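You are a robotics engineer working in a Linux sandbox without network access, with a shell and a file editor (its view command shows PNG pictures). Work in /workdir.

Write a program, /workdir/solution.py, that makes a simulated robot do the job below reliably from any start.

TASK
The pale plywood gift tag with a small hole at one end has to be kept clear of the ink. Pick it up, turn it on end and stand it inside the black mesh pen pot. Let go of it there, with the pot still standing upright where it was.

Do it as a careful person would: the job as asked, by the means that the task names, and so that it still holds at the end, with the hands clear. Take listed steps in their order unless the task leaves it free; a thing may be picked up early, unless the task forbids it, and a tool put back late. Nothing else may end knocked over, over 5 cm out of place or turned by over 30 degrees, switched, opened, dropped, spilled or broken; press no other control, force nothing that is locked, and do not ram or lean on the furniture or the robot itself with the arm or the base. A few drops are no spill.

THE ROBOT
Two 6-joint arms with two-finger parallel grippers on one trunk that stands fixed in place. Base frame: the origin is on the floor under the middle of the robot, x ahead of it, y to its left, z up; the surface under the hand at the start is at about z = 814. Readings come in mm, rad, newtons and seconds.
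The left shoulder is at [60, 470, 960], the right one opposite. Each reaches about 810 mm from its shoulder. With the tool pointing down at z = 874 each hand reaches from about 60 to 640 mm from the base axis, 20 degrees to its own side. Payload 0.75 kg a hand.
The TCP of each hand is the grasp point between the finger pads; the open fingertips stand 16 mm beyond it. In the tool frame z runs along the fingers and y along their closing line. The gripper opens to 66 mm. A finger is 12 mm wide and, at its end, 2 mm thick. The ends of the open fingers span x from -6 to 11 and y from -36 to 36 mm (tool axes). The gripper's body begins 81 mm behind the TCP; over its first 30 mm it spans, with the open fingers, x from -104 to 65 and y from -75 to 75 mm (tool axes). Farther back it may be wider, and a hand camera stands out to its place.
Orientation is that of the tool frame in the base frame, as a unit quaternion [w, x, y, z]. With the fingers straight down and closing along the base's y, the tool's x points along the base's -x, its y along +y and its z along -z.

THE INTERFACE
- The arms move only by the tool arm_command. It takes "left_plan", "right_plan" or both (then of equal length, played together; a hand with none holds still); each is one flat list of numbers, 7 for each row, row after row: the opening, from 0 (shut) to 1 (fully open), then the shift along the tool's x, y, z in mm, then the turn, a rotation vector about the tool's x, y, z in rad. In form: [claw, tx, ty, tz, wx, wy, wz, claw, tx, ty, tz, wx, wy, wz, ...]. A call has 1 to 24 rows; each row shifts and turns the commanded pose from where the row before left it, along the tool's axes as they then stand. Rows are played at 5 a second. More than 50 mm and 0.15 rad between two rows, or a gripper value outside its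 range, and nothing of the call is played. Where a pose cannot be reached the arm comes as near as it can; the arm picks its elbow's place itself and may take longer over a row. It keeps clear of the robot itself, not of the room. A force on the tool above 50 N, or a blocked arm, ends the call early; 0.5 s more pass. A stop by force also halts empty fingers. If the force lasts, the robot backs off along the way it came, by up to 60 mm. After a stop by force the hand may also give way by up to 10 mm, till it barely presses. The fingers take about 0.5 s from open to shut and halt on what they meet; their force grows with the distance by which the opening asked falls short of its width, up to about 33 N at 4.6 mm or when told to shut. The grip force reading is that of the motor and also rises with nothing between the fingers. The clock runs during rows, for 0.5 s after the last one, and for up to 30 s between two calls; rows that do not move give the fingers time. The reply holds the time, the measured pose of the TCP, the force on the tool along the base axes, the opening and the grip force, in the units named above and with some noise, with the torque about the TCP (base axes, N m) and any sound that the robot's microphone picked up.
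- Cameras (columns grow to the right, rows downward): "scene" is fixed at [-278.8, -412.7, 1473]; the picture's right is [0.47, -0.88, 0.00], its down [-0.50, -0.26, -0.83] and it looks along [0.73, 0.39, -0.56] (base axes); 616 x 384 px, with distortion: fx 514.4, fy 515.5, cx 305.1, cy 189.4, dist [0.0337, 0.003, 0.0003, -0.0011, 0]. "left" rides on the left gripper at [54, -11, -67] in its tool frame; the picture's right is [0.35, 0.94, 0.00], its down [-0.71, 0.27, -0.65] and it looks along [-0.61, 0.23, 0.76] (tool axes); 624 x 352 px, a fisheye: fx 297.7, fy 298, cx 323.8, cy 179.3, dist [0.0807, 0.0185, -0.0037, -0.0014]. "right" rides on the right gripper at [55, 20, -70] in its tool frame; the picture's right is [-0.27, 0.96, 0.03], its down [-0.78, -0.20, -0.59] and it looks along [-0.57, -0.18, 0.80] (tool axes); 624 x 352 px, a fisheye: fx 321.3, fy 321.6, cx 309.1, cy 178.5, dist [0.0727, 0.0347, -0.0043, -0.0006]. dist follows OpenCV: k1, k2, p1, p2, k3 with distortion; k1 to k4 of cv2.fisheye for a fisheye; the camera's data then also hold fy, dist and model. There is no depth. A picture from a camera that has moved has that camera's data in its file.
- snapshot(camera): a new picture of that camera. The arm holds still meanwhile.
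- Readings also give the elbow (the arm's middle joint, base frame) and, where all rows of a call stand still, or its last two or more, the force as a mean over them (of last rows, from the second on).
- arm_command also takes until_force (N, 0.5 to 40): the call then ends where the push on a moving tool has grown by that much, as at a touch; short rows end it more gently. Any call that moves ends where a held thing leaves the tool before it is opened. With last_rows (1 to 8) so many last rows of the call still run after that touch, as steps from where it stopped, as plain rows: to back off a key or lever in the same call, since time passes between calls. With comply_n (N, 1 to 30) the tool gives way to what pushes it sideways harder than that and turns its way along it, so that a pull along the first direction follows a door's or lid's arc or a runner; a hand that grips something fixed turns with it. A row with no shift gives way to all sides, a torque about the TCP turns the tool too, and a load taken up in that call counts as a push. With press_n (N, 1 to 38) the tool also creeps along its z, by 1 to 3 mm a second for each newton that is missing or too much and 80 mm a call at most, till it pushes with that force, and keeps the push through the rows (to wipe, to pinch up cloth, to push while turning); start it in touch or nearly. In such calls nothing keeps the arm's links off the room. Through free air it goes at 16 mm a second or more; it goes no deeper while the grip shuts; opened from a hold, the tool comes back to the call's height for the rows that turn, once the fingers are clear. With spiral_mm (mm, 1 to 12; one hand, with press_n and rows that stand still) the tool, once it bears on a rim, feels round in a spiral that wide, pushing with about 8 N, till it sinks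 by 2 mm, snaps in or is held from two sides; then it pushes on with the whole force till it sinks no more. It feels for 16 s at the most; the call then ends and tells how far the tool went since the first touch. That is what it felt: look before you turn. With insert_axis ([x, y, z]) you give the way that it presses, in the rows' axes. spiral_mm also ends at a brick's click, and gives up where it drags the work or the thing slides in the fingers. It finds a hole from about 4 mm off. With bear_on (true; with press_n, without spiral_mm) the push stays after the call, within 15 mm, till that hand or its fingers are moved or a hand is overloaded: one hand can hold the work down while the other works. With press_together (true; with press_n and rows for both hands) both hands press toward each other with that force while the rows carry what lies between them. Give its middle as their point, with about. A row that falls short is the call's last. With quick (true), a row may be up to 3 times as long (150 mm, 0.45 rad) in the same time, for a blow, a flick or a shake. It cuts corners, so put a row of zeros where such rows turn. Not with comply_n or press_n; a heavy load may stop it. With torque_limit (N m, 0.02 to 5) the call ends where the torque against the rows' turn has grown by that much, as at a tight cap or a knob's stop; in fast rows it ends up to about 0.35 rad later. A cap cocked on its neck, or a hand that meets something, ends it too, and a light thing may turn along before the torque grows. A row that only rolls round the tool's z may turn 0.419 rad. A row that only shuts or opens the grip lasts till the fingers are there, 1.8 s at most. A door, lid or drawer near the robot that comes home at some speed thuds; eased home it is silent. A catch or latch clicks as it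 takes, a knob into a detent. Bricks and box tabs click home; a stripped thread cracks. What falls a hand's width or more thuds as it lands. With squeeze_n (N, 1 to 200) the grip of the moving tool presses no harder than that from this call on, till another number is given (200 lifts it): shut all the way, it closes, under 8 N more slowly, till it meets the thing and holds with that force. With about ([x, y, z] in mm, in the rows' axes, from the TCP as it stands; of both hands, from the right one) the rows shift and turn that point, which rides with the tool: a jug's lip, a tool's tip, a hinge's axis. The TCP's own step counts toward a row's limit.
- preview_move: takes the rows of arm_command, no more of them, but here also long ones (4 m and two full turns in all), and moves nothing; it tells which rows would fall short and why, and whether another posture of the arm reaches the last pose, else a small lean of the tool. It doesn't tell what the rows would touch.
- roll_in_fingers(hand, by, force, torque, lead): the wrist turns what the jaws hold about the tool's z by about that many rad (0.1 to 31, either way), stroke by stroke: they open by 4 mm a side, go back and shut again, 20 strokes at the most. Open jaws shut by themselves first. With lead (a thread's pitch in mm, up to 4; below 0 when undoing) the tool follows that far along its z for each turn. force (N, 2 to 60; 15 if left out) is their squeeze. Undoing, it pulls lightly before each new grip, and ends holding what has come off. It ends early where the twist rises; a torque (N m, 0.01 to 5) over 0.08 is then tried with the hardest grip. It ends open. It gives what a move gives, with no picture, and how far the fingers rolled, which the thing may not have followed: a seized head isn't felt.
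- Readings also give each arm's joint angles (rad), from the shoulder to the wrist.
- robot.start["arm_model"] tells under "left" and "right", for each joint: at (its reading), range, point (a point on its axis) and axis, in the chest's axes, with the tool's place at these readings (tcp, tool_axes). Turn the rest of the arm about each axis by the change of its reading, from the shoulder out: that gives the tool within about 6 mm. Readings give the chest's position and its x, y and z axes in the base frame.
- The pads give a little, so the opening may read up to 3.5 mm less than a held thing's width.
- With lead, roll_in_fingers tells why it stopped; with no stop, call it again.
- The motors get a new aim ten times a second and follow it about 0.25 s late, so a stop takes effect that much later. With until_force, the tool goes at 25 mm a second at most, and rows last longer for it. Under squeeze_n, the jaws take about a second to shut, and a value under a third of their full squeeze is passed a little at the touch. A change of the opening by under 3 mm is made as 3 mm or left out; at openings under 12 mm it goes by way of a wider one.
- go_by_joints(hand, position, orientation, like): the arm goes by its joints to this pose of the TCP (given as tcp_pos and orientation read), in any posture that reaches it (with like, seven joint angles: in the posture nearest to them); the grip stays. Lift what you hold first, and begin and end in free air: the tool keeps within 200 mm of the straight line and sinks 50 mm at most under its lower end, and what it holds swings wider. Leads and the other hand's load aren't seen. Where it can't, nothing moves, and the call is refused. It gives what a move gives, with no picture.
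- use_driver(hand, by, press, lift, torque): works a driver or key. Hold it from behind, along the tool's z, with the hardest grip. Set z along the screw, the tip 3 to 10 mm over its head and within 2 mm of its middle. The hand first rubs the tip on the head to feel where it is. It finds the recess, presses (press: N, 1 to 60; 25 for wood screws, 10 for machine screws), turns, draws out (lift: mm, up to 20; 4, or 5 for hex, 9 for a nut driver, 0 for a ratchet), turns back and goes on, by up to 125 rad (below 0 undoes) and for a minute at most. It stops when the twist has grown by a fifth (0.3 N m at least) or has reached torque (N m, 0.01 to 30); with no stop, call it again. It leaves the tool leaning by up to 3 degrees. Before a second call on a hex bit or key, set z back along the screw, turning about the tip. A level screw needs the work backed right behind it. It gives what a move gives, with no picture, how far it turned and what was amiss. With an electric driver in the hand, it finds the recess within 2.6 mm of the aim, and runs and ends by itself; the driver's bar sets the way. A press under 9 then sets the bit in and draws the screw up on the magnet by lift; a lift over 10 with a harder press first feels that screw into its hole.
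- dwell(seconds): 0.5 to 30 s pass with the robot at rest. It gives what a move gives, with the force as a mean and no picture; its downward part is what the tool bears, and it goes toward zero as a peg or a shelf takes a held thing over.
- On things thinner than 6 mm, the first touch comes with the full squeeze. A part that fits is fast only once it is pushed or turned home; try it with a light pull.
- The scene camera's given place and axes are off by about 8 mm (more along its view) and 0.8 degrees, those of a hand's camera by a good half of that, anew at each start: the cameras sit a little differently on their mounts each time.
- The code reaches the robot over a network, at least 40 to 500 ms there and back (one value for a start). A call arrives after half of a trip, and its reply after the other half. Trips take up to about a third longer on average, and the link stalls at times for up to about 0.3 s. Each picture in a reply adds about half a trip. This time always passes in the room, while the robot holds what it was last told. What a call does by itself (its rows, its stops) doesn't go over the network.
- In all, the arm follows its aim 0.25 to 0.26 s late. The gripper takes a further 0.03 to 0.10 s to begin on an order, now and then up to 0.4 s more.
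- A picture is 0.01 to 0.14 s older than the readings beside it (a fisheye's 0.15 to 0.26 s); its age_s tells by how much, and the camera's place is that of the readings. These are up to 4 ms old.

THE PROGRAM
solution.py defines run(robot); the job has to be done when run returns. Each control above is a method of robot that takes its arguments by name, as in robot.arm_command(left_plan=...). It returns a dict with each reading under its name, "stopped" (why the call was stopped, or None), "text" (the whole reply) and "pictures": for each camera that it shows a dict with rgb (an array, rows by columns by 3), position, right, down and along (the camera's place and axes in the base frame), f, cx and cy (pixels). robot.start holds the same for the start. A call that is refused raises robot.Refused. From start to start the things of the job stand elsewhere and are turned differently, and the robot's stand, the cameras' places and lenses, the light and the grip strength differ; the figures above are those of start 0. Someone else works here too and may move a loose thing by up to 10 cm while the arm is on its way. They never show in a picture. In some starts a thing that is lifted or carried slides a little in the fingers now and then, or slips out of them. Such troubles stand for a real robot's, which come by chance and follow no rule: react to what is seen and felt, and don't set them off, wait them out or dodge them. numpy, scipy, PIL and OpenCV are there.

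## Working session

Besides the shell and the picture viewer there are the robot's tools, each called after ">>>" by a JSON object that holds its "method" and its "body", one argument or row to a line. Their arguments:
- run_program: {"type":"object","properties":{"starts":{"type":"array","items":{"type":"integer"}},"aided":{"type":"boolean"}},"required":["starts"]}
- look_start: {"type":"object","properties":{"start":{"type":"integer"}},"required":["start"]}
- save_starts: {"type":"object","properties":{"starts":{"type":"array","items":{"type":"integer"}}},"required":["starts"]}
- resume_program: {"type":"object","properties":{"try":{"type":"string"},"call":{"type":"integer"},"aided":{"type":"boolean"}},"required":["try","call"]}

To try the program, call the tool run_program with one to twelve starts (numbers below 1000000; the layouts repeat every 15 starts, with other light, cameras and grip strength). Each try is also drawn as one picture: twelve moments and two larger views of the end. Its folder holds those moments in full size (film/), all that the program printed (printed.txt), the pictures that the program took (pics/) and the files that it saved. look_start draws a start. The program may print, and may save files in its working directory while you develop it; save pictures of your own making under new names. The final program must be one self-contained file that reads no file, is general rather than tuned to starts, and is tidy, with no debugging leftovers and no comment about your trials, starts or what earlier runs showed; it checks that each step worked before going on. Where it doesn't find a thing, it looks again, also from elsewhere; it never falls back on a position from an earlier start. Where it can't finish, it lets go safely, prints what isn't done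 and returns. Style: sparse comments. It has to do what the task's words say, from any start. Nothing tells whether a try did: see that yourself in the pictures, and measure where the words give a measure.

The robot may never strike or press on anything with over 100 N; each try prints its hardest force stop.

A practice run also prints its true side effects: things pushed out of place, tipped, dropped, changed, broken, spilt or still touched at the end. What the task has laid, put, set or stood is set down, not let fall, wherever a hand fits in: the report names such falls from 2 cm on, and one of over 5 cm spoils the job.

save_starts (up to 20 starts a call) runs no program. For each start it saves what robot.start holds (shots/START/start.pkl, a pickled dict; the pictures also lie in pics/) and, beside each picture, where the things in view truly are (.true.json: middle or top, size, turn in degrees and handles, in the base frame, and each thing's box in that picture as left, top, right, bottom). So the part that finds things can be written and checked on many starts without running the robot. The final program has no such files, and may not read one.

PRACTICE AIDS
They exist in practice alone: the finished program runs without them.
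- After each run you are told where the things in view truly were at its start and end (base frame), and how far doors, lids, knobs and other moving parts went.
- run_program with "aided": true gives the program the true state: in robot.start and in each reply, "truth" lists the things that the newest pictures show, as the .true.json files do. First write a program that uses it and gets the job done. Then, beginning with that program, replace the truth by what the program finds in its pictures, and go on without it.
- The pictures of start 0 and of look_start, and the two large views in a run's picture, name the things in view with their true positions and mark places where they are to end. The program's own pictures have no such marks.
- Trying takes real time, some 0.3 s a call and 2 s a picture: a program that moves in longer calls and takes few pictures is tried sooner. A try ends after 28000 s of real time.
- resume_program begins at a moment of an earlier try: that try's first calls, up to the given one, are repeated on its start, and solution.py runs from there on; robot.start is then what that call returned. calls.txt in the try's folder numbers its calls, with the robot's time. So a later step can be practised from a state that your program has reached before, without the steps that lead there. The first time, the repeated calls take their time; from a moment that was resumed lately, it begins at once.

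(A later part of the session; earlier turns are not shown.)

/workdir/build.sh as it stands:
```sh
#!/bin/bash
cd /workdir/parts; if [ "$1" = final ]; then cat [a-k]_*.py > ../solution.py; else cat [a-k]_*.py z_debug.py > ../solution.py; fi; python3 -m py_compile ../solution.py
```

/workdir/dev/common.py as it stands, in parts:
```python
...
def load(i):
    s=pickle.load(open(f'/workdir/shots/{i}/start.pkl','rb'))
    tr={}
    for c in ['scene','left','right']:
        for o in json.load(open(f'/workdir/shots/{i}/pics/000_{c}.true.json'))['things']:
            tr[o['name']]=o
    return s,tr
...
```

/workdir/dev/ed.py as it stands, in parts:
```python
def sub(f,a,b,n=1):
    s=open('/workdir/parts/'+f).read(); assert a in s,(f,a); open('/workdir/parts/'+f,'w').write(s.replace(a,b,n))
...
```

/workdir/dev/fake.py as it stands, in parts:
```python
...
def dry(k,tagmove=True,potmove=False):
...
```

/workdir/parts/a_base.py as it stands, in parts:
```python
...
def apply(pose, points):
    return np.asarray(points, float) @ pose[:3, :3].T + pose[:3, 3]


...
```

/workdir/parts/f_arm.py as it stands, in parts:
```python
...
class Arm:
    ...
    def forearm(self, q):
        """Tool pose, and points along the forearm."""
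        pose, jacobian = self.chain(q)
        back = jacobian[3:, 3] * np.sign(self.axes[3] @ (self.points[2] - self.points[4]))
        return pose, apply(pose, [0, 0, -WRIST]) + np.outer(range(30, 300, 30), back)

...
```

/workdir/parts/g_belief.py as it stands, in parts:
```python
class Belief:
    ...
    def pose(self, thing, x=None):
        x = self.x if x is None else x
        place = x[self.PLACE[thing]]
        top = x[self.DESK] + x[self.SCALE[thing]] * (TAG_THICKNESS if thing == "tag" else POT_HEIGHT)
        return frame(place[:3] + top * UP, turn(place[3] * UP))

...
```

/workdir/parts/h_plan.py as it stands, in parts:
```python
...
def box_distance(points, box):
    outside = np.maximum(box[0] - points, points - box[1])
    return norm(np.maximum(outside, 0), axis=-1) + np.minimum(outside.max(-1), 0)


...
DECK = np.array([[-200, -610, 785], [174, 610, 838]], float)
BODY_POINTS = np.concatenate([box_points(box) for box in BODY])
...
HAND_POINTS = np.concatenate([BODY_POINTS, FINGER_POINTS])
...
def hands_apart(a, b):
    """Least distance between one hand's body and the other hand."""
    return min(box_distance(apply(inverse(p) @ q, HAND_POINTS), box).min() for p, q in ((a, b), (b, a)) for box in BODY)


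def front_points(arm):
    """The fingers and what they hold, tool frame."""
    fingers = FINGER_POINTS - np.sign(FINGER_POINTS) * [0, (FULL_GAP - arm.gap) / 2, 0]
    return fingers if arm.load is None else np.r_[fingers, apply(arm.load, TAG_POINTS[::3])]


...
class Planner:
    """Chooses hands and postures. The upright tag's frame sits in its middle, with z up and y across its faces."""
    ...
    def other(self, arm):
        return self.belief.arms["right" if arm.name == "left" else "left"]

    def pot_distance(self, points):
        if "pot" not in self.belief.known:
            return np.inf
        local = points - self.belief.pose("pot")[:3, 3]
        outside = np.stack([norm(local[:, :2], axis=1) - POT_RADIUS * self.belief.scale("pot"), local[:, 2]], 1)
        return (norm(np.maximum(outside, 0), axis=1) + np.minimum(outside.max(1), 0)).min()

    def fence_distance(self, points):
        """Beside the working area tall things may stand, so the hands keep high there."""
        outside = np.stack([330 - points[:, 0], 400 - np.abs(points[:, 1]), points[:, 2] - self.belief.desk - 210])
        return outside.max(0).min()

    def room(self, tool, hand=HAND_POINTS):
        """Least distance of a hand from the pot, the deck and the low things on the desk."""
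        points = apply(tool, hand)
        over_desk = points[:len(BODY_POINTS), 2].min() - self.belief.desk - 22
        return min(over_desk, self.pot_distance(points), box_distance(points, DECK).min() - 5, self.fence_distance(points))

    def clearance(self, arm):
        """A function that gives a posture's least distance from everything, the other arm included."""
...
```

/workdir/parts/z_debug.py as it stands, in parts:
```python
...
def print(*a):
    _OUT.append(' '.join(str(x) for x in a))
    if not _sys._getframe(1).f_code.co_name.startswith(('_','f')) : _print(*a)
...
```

```bash
cd /workdir; cat dev/fake.py dev/ed.py dev/sheet.py dev/common.py; ls dev; ls; nproc; free -g
```

```text
"""Kinematic dry run of the whole job: perfect arms, perfect sight."""
from t_plan import *
import solution as S
from multiprocessing import Pool
import builtins; print=builtins.print
class R:
    class Refused(Exception): pass
def dry(k,tagmove=True,potmove=False):
    rng=np.random.default_rng(k); B=setup(k%15); J=Job.__new__(Job); J.robot=R; J.arms=B.arms; J.belief=B; J.planner=P=Planner(B); log=[]; worst=[99,'']
    B.covariance*=1e-4
    for a in B.arms.values(): a.band*=0
    S._S.update(n=0,r={'left_grasp_force':0,'right_grasp_force':0}); S._OUT.clear()
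    def play(arm,poses,openings=None):
        c=P.clearance(arm); o=P.other(arm)
        for p in poses:
            arm.q,m=arm.solve(p); arm.pose=arm.command=p
            d=min(hands_apart(p,B.tool(o)),P.pot_distance(apply(p,BODY_POINTS)),box_distance(apply(p,BODY_POINTS),DECK).min())
            d+=10*('slide' in S._who())+6*('pick' in S._who())
            if d<worst[0]: worst[:]=round(d),S._who()
        if openings is not None: arm.opening=openings[-1]; arm.gap=max(arm.opening*66,3)
    def travel(arm,goal):
        arm.anchored=True
        if np.abs(goal-arm.q).max()<.05: return
        st=P.route(arm,goal)
        if st is None: raise Setback('no way '+arm.name+S._who()+f' {P.clearance(arm)(arm.q):.0f} {P.clearance(arm)(goal):.0f}')
        arm.q=goal.copy(); arm.pose=arm.command=arm.chain(goal)[0]
    J.play=play; J.travel=travel; J.view=lambda name,*a,**k:name; J.anchor=lambda a:None
    def spot(thing,name,**k):
        if name!='scene':
            d=apply(inverse(B.camera(name)),B.pose(thing)[:3,3])
            if d[2]<0 or abs(d[1]/d[2])>.6 or abs(d[0]/d[2])>1: return None
        return B.pose(thing)
    J.spot=spot; J.held_tag=lambda v,a,*x,**k: B.tool(a)@a.load; J.verify=lambda *a:None; J.crowded=lambda *a:False
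    osl=J.slide
    def sl(*s):
        osl(*s); B.x[24:26]+=s[2][:2]*.9
    J.slide=sl
    P.free_spot=B.pose('tag')[:3,3].copy(); x=B.x.copy(); t0=time.time()
    while k>=15:
        B.x=x.copy(); i=28 if potmove else 24; B.x[i:i+2]+=rng.uniform(50,100)*heading(rng.uniform(0,7))[:2]; B.x[27]+=rng.uniform(-.3,.3) if k<1000 else rng.uniform(-3,3)
        o=apply(B.pose('tag'),TAG_POINTS*B.scale('tag'))
        if P.pot_distance(o)>2 and o[:,0].max()<570*B.scale('tag') and o[:,0].min()>195 and B.x[28]>240: break
    try: J.attempt(); r='ok'
    except Setback as e: r=str(e)
    pl=[l for l in S._OUT if 'PLAN' in l or 'no plan' in l]
    return k,k%15,r,worst,round(time.time()-t0),B.x[24:26].round(),'slid' if any('slide' in l for l in S._OUT) else '',pl[-1].split('offs')[0] if pl else ''
if __name__=='__main__':
    a,b=int(sys.argv[1]),int(sys.argv[2]); from functools import partial
    res=Pool(2).map(partial(dry,potmove=len(sys.argv)>3),range(a,b),1)
    for r in res:
        if b<=15 or r[2]!='ok' or r[3][0]<10: print(*r)
    print(sum(r[2]=='ok' for r in res),'of',len(res),'slid',sum(bool(r[6]) for r in res),'time',max(r[4] for r in res))
def sub(f,a,b,n=1):
    s=open('/workdir/parts/'+f).read(); assert a in s,(f,a); open('/workdir/parts/'+f,'w').write(s.replace(a,b,n))
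def between(f,a,b,new):
    s=open('/workdir/parts/'+f).read(); i=s.index(a); j=s.index(b,i) if b else len(s); open('/workdir/parts/'+f,'w').write(s[:i]+new+s[j:])
from common import *
import sys,glob; sys.path.insert(0,'/workdir')
import solution as S
def getlog(k):
    a=k.split(':'); d=glob.glob(f'/workdir/runs/{int(a[0]):03d}_start'+(a[1] if len(a)>1 else '*'))[0]
    return pickle.load(open(d+'/log.pkl','rb'))
def getview(e):
    v=S.View.__new__(S.View); v.__dict__.update(e[3]); return v
if __name__=='__main__':
    K=float(sys.argv[1]); out=[]
    for k,sel in zip(sys.argv[2::2],sys.argv[3::2]):
        L=getlog(k)
        for i in ([int(x) for x in sel.split(',')] if sel!='all' else range(len(L))):
            e=L[i]; v=getview(e)
            im=cv2.resize(v.rgb[:,:,::-1],None,fx=K,fy=K,interpolation=cv2.INTER_AREA if K<1 else cv2.INTER_CUBIC)
            if 'expected' in e[-1]:
                for u in (v.project(S.apply(e[-1]['expected'],S.TAG_POINTS[::2]*e[4][32]))+.5)*K: cv2.circle(im,(int(u[0]),int(u[1])),1,(0,255,0),-1)
            if e[-1].get('fit') is not None:
                for u in (v.project(S.apply(e[-1]['fit'],S.TAG_POINTS[::2]*e[4][32]))+.5)*K: cv2.circle(im,(int(u[0]),int(u[1])),1,(0,0,255),-1)
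            cv2.putText(im,f'{k} [{i}] {e[0]} {e[1]}',(5,im.shape[0]-6),0,0.5,(0,0,255),1); out.append(im)
    cv2.imwrite('/workdir/pics/sheet.png',tile(out,min(len(out),max(1,int(3.01/K)))))
import pickle, json, numpy as np, cv2
from scipy.spatial.transform import Rotation as Rot
np.set_printoptions(precision=2, suppress=True, linewidth=200)
def load(i):
    s=pickle.load(open(f'/workdir/shots/{i}/start.pkl','rb'))
    tr={}
    for c in ['scene','left','right']:
        for o in json.load(open(f'/workdir/shots/{i}/pics/000_{c}.true.json'))['things']:
            tr[o['name']]=o
    return s,tr
def proj(c,P):
    P=np.atleast_2d(P)-c['position']
    x,y,z=P@c['right'],P@c['down'],P@c['along']
    d=c['dist']
    if c['model']=='fisheye':
        r=np.hypot(x,y); th=np.arctan2(r,z)
        td=th*(1+d[0]*th**2+d[1]*th**4+d[2]*th**6+d[3]*th**8)
        u,v=td*x/r,td*y/r
    else:
        a,b=x/z,y/z; r2=a*a+b*b; k=1+d[0]*r2+d[1]*r2**2+d[4]*r2**3
        u=a*k+2*d[2]*a*b+d[3]*(r2+2*a*a); v=b*k+d[2]*(r2+2*b*b)+2*d[3]*a*b
    return np.stack([u*c['f']+c['cx'],v*c['fy']+c['cy']],1)
def tile(ims,n):
    h=max(i.shape[0] for i in ims); w=max(i.shape[1] for i in ims)
    ims=[cv2.copyMakeBorder(i,0,h-i.shape[0],0,w-i.shape[1],0) for i in ims]
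    while len(ims)%n: ims.append(np.zeros_like(ims[0]))
    return np.vstack([np.hstack(ims[k:k+n]) for k in range(0,len(ims),n)])
an2.py
carve.py
common.py
ed.py
fake.py
fing.py
hole.py
potshape.py
shape.py
sheet.py
t_find.py
t_mount.py
t_moved.py
t_plan.py
v1.py
v2.py
__pycache__
build.sh
dev
parts
pics
runs
shots
solution.py
start0
2
               total        used        free      shared  buff/cache   available
Mem:               3           0           3           0           0           3
Swap:              0           0           0
```

```bash
cd /workdir/dev; python3 -c "
from ed import *
sub('h_plan.py','self.room(tool, np.r_[BODY_POINTS, front])','self.room(tool, np.r_[BODY_POINTS, front_points(arm)])')
"; cd ..; ./build.sh; cd dev; export OMP_NUM_THREADS=1; time python3 fake.py 0 15; cat t_plan.py
```

```text
0 0 ok [39, 'attempt/insert'] 10 [395.  -6.] slid PLAN 2 left lean 12 along 0 room 35 end -1 tilt 24 at [ 35. -31. 155.] pinch 0 
1 1 ok [23, 'attempt/pick'] 2 [400.  29.]  PLAN 3 left lean 6 along 0 room 27 end 1 tilt 24 at [ 35.  -0. 155.] pinch 10 
2 2 ok [26, 'attempt/insert'] 2 [434.  93.]  PLAN 6 left lean 6 along 0 room 39 end -1 tilt 24 at [ 35.   0. 155.] pinch 25 
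3 3 no way leftattempt/insert 20 200 [32, 'attempt/pick'] 2 [330. 117.]  PLAN 4 left lean 12 along 0 room 26 end -1 tilt 36 at [ 37.  -1. 155.] pinch 5 
4 4 ok [30, 'attempt/pick'] 1 [323.  75.]  PLAN 8 left lean 18 along -18 room 24 end 1 tilt 36 at [ 86.  -1. 190.] pinch 0 
5 5 ok [35, 'attempt/hand_over'] 1 [428.  41.]  PLAN 2 left lean 6 along 0 room 42 end -1 tilt 24 at [ 35. -61. 155.] pinch 0 
6 6 ok [40, 'attempt/insert'] 2 [433. -16.]  PLAN 3 left lean 18 along 0 room 27 end -1 tilt 24 at [ 36.  -1. 189.] pinch 0 
7 7 ok [35, 'attempt/hand_over'] 1 [382. 143.]  PLAN 3 left lean 6 along 0 room 42 end -1 tilt 36 at [ 36. -61. 155.] pinch 0 
8 8 ok [34, 'attempt/hand_over'] 1 [456. 142.]  PLAN 5 left lean 6 along 0 room 31 end 1 tilt 36 at [ 36. -60. 155.] pinch 10 
9 9 ok [39, 'attempt/insert'] 1 [503.  22.]  PLAN 6 left lean 18 along 0 room 27 end 1 tilt 48 at [ 35.   0. 190.] pinch 0 
10 10 ok [17, 'attempt/hand_over'] 1 [350. -20.]  PLAN 2 left lean 12 along 0 room 29 end 1 tilt 12 at [ 36.  -1. 155.] pinch 0 
11 11 ok [23, 'attempt/pick'] 2 [351. 117.]  PLAN 5 left lean 12 along 0 room 24 end 1 tilt 36 at [ 35.  -0. 156.] pinch 5 
12 12 ok [35, 'attempt/hand_over'] 2 [331. 185.]  PLAN 4 left lean 6 along 0 room 42 end 1 tilt 48 at [ 35. -60. 156.] pinch 0 
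13 13 ok [40, 'attempt/insert'] 1 [437.  23.]  PLAN 4 left lean 18 along 0 room 27 end 1 tilt 24 at [ 35. -61. 189.] pinch 0 
14 14 ok [35, 'attempt/hand_over'] 2 [285.  94.]  PLAN 3 left lean 6 along 0 room 29 end 1 tilt 24 at [ 86. -61. 155.] pinch 0 
14 of 15 slid 1 time 10
from common import *
import sys,time; sys.path.insert(0,'/workdir')
from solution import *
def setup(i):
    s,tr=load(i); t=tr['plywood gift tag']; p=tr['pen pot']; sc=(t['size'][0]+t['size'][1]+p['size'][0]+p['size'][2])/328
    arms={h:Arm(h,s) for h in ('left','right')}; B=Belief(arms,View(s['pictures']['scene']).pose)
    for h,a in arms.items(): a.mount=inverse(a.pose)@View(s['pictures'][h]).pose
    B.x[24:35]=*t['centre'][:2],0,np.radians(t['yaw']),*p['centre'][:2],0,0,sc,sc,p['foot_top_z'][0]; B.known={'tag','pot'}
    return B
def desc(P,pl):
    B=P.belief; H=pl.giver.chain(pl.giver_joints)[0]; held=H@inverse(pl.grasp)@pl.upright
    return f"{pl.giver.name} lean {np.degrees(np.arcsin(-pl.grasp[2,0])):.0f} along {apply(pl.grasp,TIP)[0]:.0f} room {P.room(B.pose('tag')@pl.grasp):.0f} q {pl.grasp_joints[2:]} -> {pl.giver_joints[1:]} xup {H[2,0]:.1f} at {(held[:3,3]-B.pose('tag')[:3,3]).round()} pinch {np.degrees(np.arcsin(pl.pinch[0,2])):.0f} apart {hands_apart(H,held@pl.pinch):.0f}"
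if __name__=='__main__':
  for i in range(15):
    B=setup(i); P=Planner(B); P.free_spot=B.pose('tag')[:3,3]; t0=time.time(); pl=P.plan()
    if i==0:
        for a in B.arms.values():
            q=np.array([.9,.5,1.2,.6,-.8,1.1]); print(a.postures(a.chain(q)[0]))
    print(i,round(time.time()-t0,1),round(getattr(P,'cost',0),1),pl and desc(P,pl))
real	0m17.175s
user	0m32.172s
sys	0m0.109s
```

```bash
cd /workdir/dev; cat > t3.py <<'E'
import fake
from fake import *
old=Planner.route
def route(self,arm,goal):
    r=old(self,arm,goal)
    if r is None:
        B=self.belief; o=self.other(arm)
        print('NO',arm.name,arm.q.round(2),'other',o.q.round(2),'tool',B.tool(arm)[:3,3],B.tool(arm)[:3,2].round(2),'x',B.tool(arm)[:3,0].round(2),'otool',B.tool(o)[:3,3],'pot',B.pose('pot')[:3,3],'desk',B.desk)
        tt,tf=o.forearm(o.q)
        for q in np.linspace(arm.q,goal,21):
            tool,fa=arm.forearm(q); pts=apply(tool,np.r_[BODY_POINTS,front_points(arm)])
            print(round(self.clearance(arm)(q)),'desk',round(pts[:len(BODY_POINTS),2].min()-B.desk-22),'front',round(apply(tool,front_points(arm))[:,2].min()-B.desk-25),'pot',round(self.pot_distance(pts)),'deck',round(box_distance(pts,DECK).min()-5),'fence',round(self.fence_distance(pts)),'apart',round(hands_apart(tool,tt)),'fa pot',round(self.pot_distance(fa)-35))
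    return r
Planner.route=route
np.set_printoptions(precision=2)
print(dry(int(sys.argv[1])))
E
OMP_NUM_THREADS=1 python3 t3.py 3
```

```text
NO left [ 0.51  0.77  2.42 -0.69 -1.78 -0.67] other [ 1.22  0.55  1.38 -0.68  0.76  1.12] tool [337.76 169.22 867.11] [ 0.35 -0.92  0.17] x [ 0.61  0.09 -0.79] otool [345.08  50.32 928.17] pot [386.   -14.   796.85] desk 708.0
20 desk 38 front 59 pot 138 deck 28 fence 20 apart 138 fa pot 319
11 desk 38 front 55 pot 123 deck 48 fence 11 apart 127 fa pot 312
6 desk 40 front 54 pot 117 deck 69 fence 6 apart 111 fa pot 306
9 desk 43 front 57 pot 120 deck 93 fence 9 apart 94 fa pot 303
11 desk 50 front 64 pot 133 deck 118 fence 11 apart 82 fa pot 303
13 desk 60 front 74 pot 153 deck 143 fence 13 apart 85 fa pot 307
22 desk 73 front 87 pot 173 deck 164 fence 22 apart 101 fa pot 313
33 desk 90 front 101 pot 187 deck 183 fence 33 apart 126 fa pot 322
47 desk 109 front 113 pot 205 deck 204 fence 47 apart 135 fa pot 335
45 desk 130 front 127 pot 225 deck 227 fence 45 apart 142 fa pot 350
33 desk 154 front 144 pot 248 deck 252 fence 33 apart 155 fa pot 367
32 desk 178 front 162 pot 272 deck 267 fence 32 apart 174 fa pot 387
35 desk 203 front 182 pot 296 deck 278 fence 35 apart 190 fa pot 409
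50 desk 230 front 204 pot 320 deck 290 fence 50 apart 192 fa pot 432
63 desk 259 front 227 pot 343 deck 303 fence 63 apart 197 fa pot 456
82 desk 289 front 250 pot 365 deck 311 fence 82 apart 205 fa pot 482
90 desk 320 front 275 pot 384 deck 316 fence 90 apart 214 fa pot 508
117 desk 352 front 302 pot 400 deck 323 fence 117 apart 220 fa pot 534
144 desk 385 front 329 pot 417 deck 333 fence 144 apart 228 fa pot 561
171 desk 418 front 356 pot 437 deck 339 fence 171 apart 240 fa pot 588
200 desk 452 front 385 pot 459 deck 340 fence 200 apart 256 fa pot 615
NO left [ 0.51  0.77  2.42 -0.69 -1.78 -0.67] other [ 0.25 -0.1   1.44  0.    1.7   0.  ] tool [337.76 169.22 867.11] [ 0.35 -0.92  0.17] x [ 0.61  0.09 -0.79] otool [ 391.16 -385.5  1134.45] pot [386.   -14.   796.85] desk 708.0
20 desk 38 front 59 pot 138 deck 28 fence 20 apart 567 fa pot 319
11 desk 38 front 55 pot 123 deck 48 fence 11 apart 566 fa pot 312
6 desk 40 front 54 pot 117 deck 69 fence 6 apart 569 fa pot 306
9 desk 43 front 57 pot 120 deck 93 fence 9 apart 563 fa pot 303
11 desk 50 front 64 pot 133 deck 118 fence 11 apart 550 fa pot 303
13 desk 60 front 74 pot 153 deck 143 fence 13 apart 541 fa pot 307
22 desk 73 front 87 pot 173 deck 164 fence 22 apart 534 fa pot 313
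33 desk 90 front 101 pot 187 deck 183 fence 33 apart 529 fa pot 322
47 desk 109 front 113 pot 205 deck 204 fence 47 apart 528 fa pot 335
45 desk 130 front 127 pot 225 deck 227 fence 45 apart 531 fa pot 350
33 desk 154 front 144 pot 248 deck 252 fence 33 apart 535 fa pot 367
32 desk 178 front 162 pot 272 deck 267 fence 32 apart 539 fa pot 387
35 desk 203 front 182 pot 296 deck 278 fence 35 apart 546 fa pot 409
50 desk 230 front 204 pot 320 deck 290 fence 50 apart 555 fa pot 432
63 desk 259 front 227 pot 343 deck 303 fence 63 apart 566 fa pot 456
82 desk 289 front 250 pot 365 deck 311 fence 82 apart 579 fa pot 482
90 desk 320 front 275 pot 384 deck 316 fence 90 apart 583 fa pot 508
117 desk 352 front 302 pot 400 deck 323 fence 117 apart 587 fa pot 534
144 desk 385 front 329 pot 417 deck 333 fence 144 apart 593 fa pot 561
171 desk 418 front 356 pot 437 deck 339 fence 171 apart 601 fa pot 588
200 desk 452 front 385 pot 459 deck 340 fence 200 apart 608 fa pot 615
(3, 3, 'no way leftattempt/insert 20 200', [32, 'attempt/pick'], 2, array([330., 117.]), '', 'PLAN 4 left lean 12 along 0 room 26 end -1 tilt 36 at [ 37.  -1. 155.] pinch 5 ')
```

```bash
cd /workdir/dev; cat > t4.py <<'E'
from common import *
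from collections import defaultdict
D=defaultdict(list)
for i in range(100):
    s,tr=load(i)
    desk=tr['pen pot']['foot_top_z'][0]
    for n,t in tr.items():
        c=t.get('centre') or t.get('top')
        D[n].append((i,*c,*t['size'],(t['foot_top_z'][1]-desk) if 'foot_top_z' in t else 0))
for n,v in D.items():
    v=np.array(v); print(n,len(v),'x',v[:,1].min(),v[:,1].max(),'y',v[:,2].min(),v[:,2].max(),'|y|min',np.abs(v[:,2]).min(),'size',v[:,4:7].max(0),'top',v[:,7].max())
E
python3 t4.py
```

```text
Traceback (most recent call last):
  File "/workdir/dev/t4.py", line 9, in <module>
    D[n].append((i,*c,*t['size'],(t['foot_top_z'][1]-desk) if 'foot_top_z' in t else 0))
                       ~^^^^^^^^
KeyError: 'size'
```

View /workdir/start0/pics/000_scene.png

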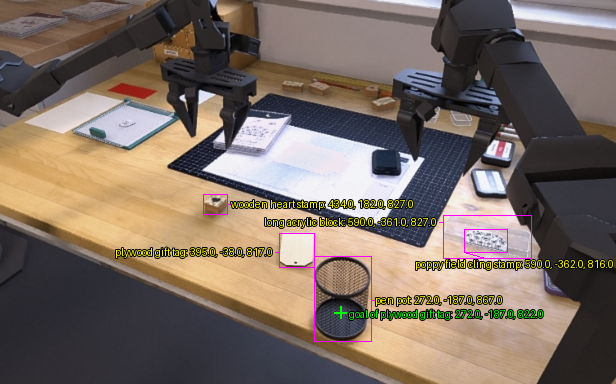

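```bash
cd /workdir/dev; python3 -c "
from ed import *
sub('h_plan.py','def room(self, tool, hand=HAND_POINTS):','def room(self, tool, hand=HAND_POINTS, leeway=0):')
sub('h_plan.py','self.fence_distance(points))','self.fence_distance(points) + leeway)')
sub('h_plan.py','np.r_[BODY_POINTS, front_points(arm)])','np.r_[BODY_POINTS, front_points(arm)], 25)')
"; cd ..; ./build.sh; cd dev; export OMP_NUM_THREADS=1; time python3 fake.py 15 315 | tail -40
```

```text
300 of 300 slid 68 time 19
real	6m28.447s
user	12m45.126s
sys	0m1.164s
```

>>> {"method": "run_program", "body": {
  "starts": [0,1,11,12],
  "aided": true
}}

```text
start 0: the program ran to its end; ended at 193 s after 80 calls; force stops 0; side effects: none; picture: runs/016_start0/film.png
truly, at the start (base frame, mm): plywood gift tag middle [395.0, -38.0, 817.0], turned -155.0 degrees; pen pot middle [272.0, -187.0, 867.0], turned -6.0 degrees; wooden heart stamp middle [434.0, 182.0, 827.0], turned -89.0 degrees; long acrylic block middle [590.0, -361.0, 827.0], turned -85.0 degrees; poppy field cling stamp middle [590.0, -362.0, 816.0], turned 95.0 degrees
truly, at the end (base frame, mm): plywood gift tag middle [273.0, -183.0, 867.0], turned 142.0 degrees; pen pot middle [273.0, -186.0, 867.0], turned -6.0 degrees; long acrylic block middle [590.0, -361.0, 827.0], turned -85.0 degrees; wooden heart stamp middle [434.0, 182.0, 827.0], turned -89.0 degrees; poppy field cling stamp middle [590.0, -362.0, 816.0], turned 95.0 degrees; stamp cleaner spray trigger middle [566.0, -707.0, 1007.0], turned to -0.0 degrees (shut 0.0, open 20.0); stamp scrub pad middle [561.0, -553.0, 822.0], turned -81.0 degrees; wheat ear cling stamp middle [688.0, 297.0, 822.0], turned 10.0 degrees
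truly, parts that move: stamp cleaner spray trigger turns from 0 (shut) to 20 (open) degrees: -0 at the start, -0 to -0 on the way, -0 at the end; poppy stamp case lid turns from 0 (shut) to 184 (open) degrees: -0 at the start, -0 to -0 on the way, -0 at the end

start 1: the program ran to its end; ended at 189 s after 83 calls; force stops 0; side effects: none; picture: runs/016_start1/film.png
truly, at the start (base frame, mm): plywood gift tag middle [400.0, 29.0, 787.0], turned -22.0 degrees; pen pot middle [471.0, -103.0, 835.0], turned 29.0 degrees; wooden heart stamp middle [386.0, 162.0, 796.0], turned -64.0 degrees
truly, at the end (base frame, mm): plywood gift tag middle [474.0, -102.0, 835.0], turned 131.0 degrees; pen pot middle [471.0, -103.0, 835.0], turned 29.0 degrees; wooden heart stamp middle [386.0, 162.0, 796.0], turned -64.0 degrees; long acrylic block middle [650.0, -405.0, 797.0], turned -32.0 degrees; poppy field cling stamp middle [650.0, -405.0, 786.0], turned 148.0 degrees
truly, parts that move: plate of the stamping platform turns from 0 (shut) to 108 (open) degrees: -0.2 at the start, -0.2 to -0.2 on the way, -0.2 at the end; poppy stamp case lid turns from 0 (shut) to 184 (open) degrees: -0 at the start, -0 to -0 on the way, -0 at the end
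setback: the tag isn't in the hand

start 11: the program ran to its end; ended at 127 s after 58 calls; force stops 0; side effects: none; picture: runs/016_start11/film.png
truly, at the start (base frame, mm): plywood gift tag middle [351.0, 117.0, 801.0], turned -75.0 degrees; pen pot middle [337.0, -19.0, 850.0], turned -147.0 degrees; wooden heart stamp middle [433.0, 273.0, 811.0], turned -65.0 degrees
truly, at the end (base frame, mm): plywood gift tag middle [337.0, -15.0, 850.0], turned -31.0 degrees; pen pot middle [337.0, -19.0, 850.0], turned -147.0 degrees; stamp cleaner spray trigger middle [473.0, -642.0, 987.0], turned to -0.0 degrees (shut 0.0, open 20.0); wooden heart stamp middle [433.0, 273.0, 811.0], turned -65.0 degrees; stamp cleaner spray middle [500.0, -659.0, 916.0], turned -32.0 degrees; long acrylic block middle [641.0, -356.0, 811.0], turned -91.0 degrees; stamp scrub pad middle [597.0, -543.0, 807.0], turned -97.0 degrees; poppy field cling stamp middle [641.0, -356.0, 801.0], turned 89.0 degrees
truly, parts that move: stamp cleaner spray trigger turns from 0 (shut) to 20 (open) degrees: -0 at the start, -0 to -0 on the way, -0 at the end; poppy stamp case lid turns from 0 (shut) to 184 (open) degrees: -0 at the start, -0 to -0 on the way, -0 at the end

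start 12: the program ran to its end; ended at 132 s after 58 calls; force stops 0; side effects: none; picture: runs/016_start12/film.png
truly, at the start (base frame, mm): plywood gift tag middle [331.0, 185.0, 786.0], turned -156.0 degrees; pen pot middle [351.0, -38.0, 835.0], turned -48.0 degrees; wooden heart stamp middle [481.0, 266.0, 796.0], turned -91.0 degrees
truly, at the end (base frame, mm): plywood gift tag middle [352.0, -36.0, 835.0], turned -163.0 degrees; pen pot middle [351.0, -38.0, 835.0], turned -48.0 degrees; wooden heart stamp middle [481.0, 266.0, 796.0], turned -91.0 degrees; stamp cleaner spray trigger middle [646.0, -611.0, 971.0], turned to -0.0 degrees (shut 0.0, open 20.0); stamp scrub pad middle [589.0, -433.0, 791.0], turned -43.0 degrees
truly, parts that move: stamp cleaner spray trigger turns from 0 (shut) to 20 (open) degrees: -0 at the start, -0 to -0 on the way, -0 at the end; poppy stamp case lid turns from 0 (shut) to 184 (open) degrees: -0 at the start, -0 to -0 on the way, -0 at the end
```

```bash
cd /workdir; cut -c1-190 runs/016_start0/dbg.txt
```

```text
[0] c1 spot tag scene [382.8 -41.6 813.5] sc 1.053 err [-12.2  -3.7  -5.5] tilt 0 yaw -155.0
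[0] c1 spot pot scene [ 249.4 -194.7  923.4] sc 1.039 err [-22.   -7.7   6.3] tilt 0 yaw -6.0
   travel c3 t8.0 left prepare/survey miss [ 0.2  0.7  0.2 -0.1 -0.1  0.3] gap 66.0 held [ -3. -17.   0.   1.  -0.  -4.]
   travel c5 t11.4 right prepare/survey miss [ 0.1  0.1  0.3  0.1  0.1 -0.1] gap 66.0 held [ -2. -11.  -1.   0.  -2.  -0.]
   travel c6 t17.0 left find/look_at miss [-0.3  0.5  0.3  0.3  0.1 -0.4] gap 66.0 held [ 3. -3. -7.  1. -1.  0.]
[1] c7 spot pot left [ 259.4 -190.5  920.9] sc 1.052 err [-12.3  -4.1   3.2] tilt 0 yaw -6.0
[1] c7 spot tag left [375.8 -42.9 823.9] sc 1.044 err [-19.2  -4.9   4.9] tilt 0 yaw -155.0
   travel c8 t21.3 right survey/look_at miss [-0.3  0.2 -0.4 -0.1  0.3 -0.3] gap 66.0 held [  4. -12.   3.   1.  -5.   3.]
[2] c9 spot pot right [ 258.5 -189.   920.4] sc 1.051 err [-12.4  -2.8   2.8] tilt 0 yaw -6.0
[2] c9 spot tag right [381.7 -41.2 822. ] sc 1.053 err [-13.3  -3.2   3. ] tilt 0 yaw -155.0
   travel c10 t25.2 left find/look_at miss [ 0.   0.1 -0.4 -0.1  0.3 -0.1] gap 66.0 held [ -0. -22.   1.  -1.  -4.   1.]
[3] c11 spot tag left [391.5 -37.7 818.8] sc 1.069 err [-3.5  0.3 -0.2] tilt 0 yaw -155.0
[3] c11 spot pot left none
   travel c12 t29.1 right survey/look_at miss [ 0.6  1.   0.7 -0.3 -0.6  0.8] gap 66.0 held [-1. -2. -8.  5.  3. -5.]
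[4] c13 spot tag right [393.  -37.5 817.5] sc 1.071 err [-2.   0.5 -1.5] tilt 0 yaw -155.0
[4] c13 spot pot right none
STROKE left [ 0. 35.  0.] 54 (False,)
PLAN 15 right lean 12 along 0 room 35 end -1 tilt 12 at [ 85.  -0. 155.] pinch 50 offs [-0.7  0.1  0.3  1.6  1.3 -1.4  0.2  0.2  0.2  0.5 -0.9  5.2]
   travel c14 t41.1 right prepare/slide miss [-0.3 -0.6 -0.2  0.4  0.3 -0.4] gap 66.0 held [ -1. -16.  -7.  -2.   0.   2.]
grip c15 left to 6.0: 6.0 force 0.2
   travel c17 t52.7 left prepare/slide miss [ 0.   0.3  0.1  0.1 -0.4  0.1] gap 6.0 held [-0. -7. -4.  0. -0.  2.]
   move c18 left prepare/slide miss [-0.2 -0.5  0.9 -0.   0.1 -0. ] F [ 1.7 -3.8  5. ] gap 6.0 held [-0. -7.  3. -1. -3.  0.]
   move c20 left prepare/slide miss [ 0.4 -0.2  5.3 -0.3  0.  -0. ] F [-2.6  2.2 10. ] gap 6.0 held [ 1. -2.  4. -3. -6.  2.]
   move c21 left prepare/slide miss [-2.7 -6.9  5.4 -1.1 -0.2 -0.1] F [ 12.4 -20.7  -1.5] gap 6.0 held [ -5. -23.   6.  -6.   1.  -1.]
   move c23 left prepare/slide miss [-0.8  1.7 -3.7  0.2  0.  -0. ] F [-1.1 -0.3 -8.5] gap 6.0 held [ -0. -25. -12.  -2.   6.   3.]
grip c24 left to 66.0: 66.0 force 0.0
[7] c25 spot tag scene [388.1  55.1 819.8] sc 1.071 err [-5.9 -0.9  0.8] tilt 0 yaw -144.0
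[7] c25 spot pot scene [ 269.3 -187.2  916.2] sc 1.070 err [-1.8 -0.2 -2.4] tilt 0 yaw -6.0
   travel c27 t77.0 left find/look_at miss [ 0.2 -0.1 -0.5 -0.3  0.4  0.4] gap 66.0 held [  1. -25.  -7.   1.   2.  -3.]
[8] c28 spot pot left [ 269.5 -187.3  916.8] sc 1.070 err [-2.2 -0.5 -1.8] tilt 0 yaw -6.0
[8] c28 spot tag left none
   travel c29 t81.3 right survey/look_at miss [ 0.4 -0.5 -0.7 -0.4  0.2  0.4] gap 66.0 held [ -2. -11.   4.   4.  -4.  -5.]
[9] c30 spot pot right [ 270.3 -187.   917.9] sc 1.070 err [-1.3 -0.2 -0.8] tilt 0 yaw -6.0
[9] c30 spot tag right [387.4  52.7 819.6] sc 1.072 err [-6.6 -3.3  0.6] tilt 0 yaw -144.0
   travel c31 t85.1 left find/look_at miss [ 0.1 -0.6  0.8 -0.  -0.7 -0.3] gap 66.0 held [ -3. -19.  -1.   2.   0.   0.]
[10] c32 spot tag left [391.2  56.1 816.1] sc 1.074 err [-2.8  0.1 -2.9] tilt 0 yaw -144.0
[10] c32 spot pot left none
   travel c33 t89.4 right survey/look_at miss [-0.5  1.1  1.   0.2 -0.4 -0.1] gap 66.0 held [ 3. -3. -9. -0.  3. -1.]
[11] c34 spot tag right [391.6  56.3 818.3] sc 1.074 err [-2.4  0.3 -0.7] tilt 0 yaw -144.0
[11] c34 spot pot right none
PLAN 2 left lean 6 along 0 room 42 end 1 tilt 24 at [ 36. -94. 155.] pinch 0 offs [-0.8  0.1  0.2  1.6  1.5 -1.5  0.3  0.1  0.3  0.4 -1.1  5.6]
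   travel c35 t95.0 right attempt/pick miss [-0.1 -0.4 -0.7  0.3  0.1 -0.3] gap 66.0 held [  1. -18.   2.  -3.   1.   2.]
   travel c36 t99.9 left attempt/pick miss [-0.1  0.5 -1.1  0.2  0.8  0.1] gap 66.0 held [-1. -6. -4. -1.  1. -1.]
   move c37 left attempt/pick miss [-1.2  1.9 -5.6  0.3  0.4  0.1] F [-4.8  4.2  2.6] gap 66.0 held [ 2. -7.  2. -2. -2. -1.]
[12] c38 spot tag left [391.1  57.1 815.7] sc 1.075 err [-2.9  1.1 -3.3] tilt 0 yaw -144.0 tips [-13.5  30.2  57. ] [-13.7 -35.8  57.5]
   move c39 left attempt/pick miss [-0.2  0.6 -4.4  0.4  0.1  0.2] F [ 13.1 -16.2  -3.2] gap 66.0 held [  2. -29.   0.   2.   0.  -3.]
[13] c40 spot tag left [390.9  58.  816.3] sc 1.075 err [-3.1  2.  -2.7] tilt 0 yaw -144.0 tips [ 0.2 29.5 30.8] [  0.3 -35.9  21.9]
   move c41 left attempt/pick miss [ 1.2 -1.5  5.9 -0.3 -0.3 -0. ] F [ 1.5 -2.6  5.7] gap 66.0 held [-2. -7.  5.  3. -4. -4.]
[14] c42 spot tag left [391.2  57.5 816.8] sc 1.075 err [-2.8  1.5 -2.2] tilt 0 yaw -144.0 tips [-0.2 30.6 22.1] [ -0.2 -34.6  12.3]
   move c43 left attempt/pick miss [ 0.6  0.4  7.2 -0.4 -0.3  0. ] F [ 5.3 -6.2 15.3] gap 66.0 held [-1.  2.  3.  2. -6. -3.]
   move c44 left attempt/pick miss [-2.3  5.3  6.3  0.6  0.5  0.6] F [-18.2  25.4  13. ] gap 66.0 held [  3.   5.  -9.   3. -12.  -7.]
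   move c45 left attempt/pick miss [-1.3  2.9  6.1  0.1  0.1  0.4] F [-14.2  19.   10.4] gap 65.8 held [ 3.  4. -9.  1. -5. -4.]
[15] c46 spot tag left [393.6  54.1 815.3] sc 1.077 err [-2.4  0.1 -3.7] tilt 0 yaw -144.0 tips [-1.6 32.8 -3.5] [ -1.2 -33.   -3.4]
grip c47 left to 0.0: 63.0 force 32.8
   move c48 left attempt/pick miss [-2.5  0.6 -0.4 -0.3  0.1 -0.5] F [ 1.6 -0.8 -8.4] gap 63.0 held [  1. -23. -12.  -2.   5.   4.]
   travel c50 t127.4 left attempt/hand_over miss [-0.1  0.1 -0.8  0.2  1.   0.1] gap 63.0 held [ 2. -2.  2.  0. -8.  3.]
[16] c51 held left d [ 0.1 -0.4  1.   0.2 -0.3 -0.3] err [-1.6  1.4 -2.3] tilt 89 yaw -129.0
   travel c52 t132.0 right attempt/hand_over miss [ 0.3  0.5  0.9 -0.4  0.1  0.3] gap 66.0 held [  1.  -3. -11.   4.  -2.  -1.]
   move c53 right attempt/hand_over miss [ 0.9  1.2  2.4  0.5 -0.1 -0.1] F [16.  20.5  8.1] gap 66.0 held [ -2. -23.  -2.   2.  -2.  -4.]
   move c54 right attempt/hand_over miss [ 0.7 -0.5 -1.4 -0.1 -0.2  0.2] F [-3.6 -4.3  0.1] gap 66.0 held [ 2. -4. -4. -0.  1. -1.]
grip c55 right to 0.0: 3.2 force 32.9
[17] c56 held left d [ 0.1  0.  -0.1  1.   1.   0.3] err [-2.7  1.  -3.2] tilt 88 yaw -126.0
grip c57 left to 66.0: 66.0 force 0.1
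   move c58 left attempt/hand_over miss [-0.7  0.3  2.4 -0.4 -0.1 -0.1] F [  6.4 -11.9  -8.4] gap 66.0 held [  2. -22.   0.   2.  -6.   1.]
[18] c59 held left d [ 1.   0.4  0.9 -0.   0.1 -0.2] err [-2.1  1.8 -2.3] tilt 88 yaw -127.0
   move c60 right attempt/hand_over miss [ 1.5 -0.1  2.6  0.2  0.1  0. ] F [12.8 15.7  3.5] gap 3.2 held [  1. -24.   2.  -2.  -1.   2.]
   travel c62 t154.0 left attempt/insert miss [-0.1 -0.5  0.2 -0.1 -0.6 -0.1] gap 66.0 held [ -1. -17.  -8.  -1.   2.   2.]
   travel c63 t156.7 right attempt/insert miss [ 0.2 -0.5  0.  -0.5 -0.3  0.3] gap 3.2 held [  3. -19.   2.   1.   2.   2.]
   move c64 right attempt/insert miss [-0.9  0.2 -2.6 -0.3  0.4 -0.1] F [0.8 2.6 6.6] gap 3.2 held [-1. -2.  0.  1. -1. -2.]
   travel c66 t165.2 left insert/look_at miss [ 0.1  0.6  0.4  0.1 -0.2  0.2] gap 66.0 held [  1.  -1. -11.  -2.   1.  -0.]
[19] TRUE pot [272.0, -187.0, 867.0] 0 tag [ -2.  -1. 126.] tilt 88 z [944.0, 1041.0]
[19] c67 spot pot left [ 270.8 -187.7  915.5] sc 1.075 err [-1.1 -0.8 -3.4] tilt 0 yaw -6.0
[19] c67 held left d [-2.1 -1.3 -1.5  1.   1.7  0.1] err [-2.4 -0.3 -2.8] tilt 88 yaw -21.0
   move c68 right attempt/insert miss [-0.6 -0.6 -1.6 -0.3  0.4 -0.1] F [2.7 3.3 6.1] gap 3.2 held [-0. -4. -1. -1. -2. -2.]
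[20] TRUE pot [272.0, -187.0, 867.0] 0 tag [  1.  -2. 108.] tilt 88 z [926.0, 1023.0]
[20] c69 spot pot left [ 270.4 -187.1  916.4] sc 1.076 err [-1.4 -0.2 -2.5] tilt 0 yaw -6.0
[20] c69 held left d [ 1.8 -0.3 -0.2  1.  -0.1 -0. ] err [-1.3  0.4 -2.6] tilt 88 yaw -25.0
   move c70 right attempt/insert miss [-0.1  0.2  1.9  0.3 -0.3  0.1] F [2.4 1.5 6.2] gap 3.2 held [ 3. -0. -1. -0. -2.  2.]
[21] TRUE pot [272.0, -187.0, 867.0] 0 tag [-1.  1. 78.] tilt 89 z [896.0, 993.0]
[21] c71 spot pot left [ 270.7 -186.9  916.3] sc 1.076 err [-1.2 -0.1 -2.7] tilt 0 yaw -6.0
   move c72 right attempt/insert miss [ 1.8  2.2  5.4  0.5 -0.6 -0.3] F [ 2.5  3.  13.8] gap 3.2 held [-1.  1.  4.  3. -4. -3.]
[22] TRUE pot [273.0, -186.0, 867.0] 0 tag [1. 2. 0.] tilt 89 z [819.0, 915.0]
[22] c73 spot pot left [ 272.  -186.2  915.7] sc 1.076 err [-0.7 -0.4 -3.2] tilt 0 yaw -6.0
grip c74 right to 10.0: 10.1 force 0.2
[23] TRUE pot [273.0, -186.0, 867.0] 0 tag [2. 1. 0.] tilt 87 z [819.0, 915.0]
   move c76 right attempt/insert miss [-0.4 -1.2  1.5  0.1  0.  -0. ] F [-1.1 -0.5 -8.8] gap 10.1 held [  1. -17.  -6.  -0.  -1.   0.]
   travel c77 t185.0 right attempt/insert miss [ 0.3  0.2 -0.3 -0.2  0.2  0.2] gap 10.1 held [ -2. -19.  -3.   2.  -3.  -1.]
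[24] TRUE pot [273.0, -186.0, 867.0] 0 tag [0. 3. 0.] tilt 90 z [819.0, 915.0]
[24] c78 spot pot left [ 271.9 -186.4  914.3] sc 1.075 err [-0.8 -0.5 -4.5] tilt 0 yaw -6.0
   travel c80 t192.7 left attempt/insert miss [-0.1 -0.7 -0.3  0.1  0.1 -0.4] gap 66.0 held [ -1. -16.  -2.   1.   3.   1.]
```

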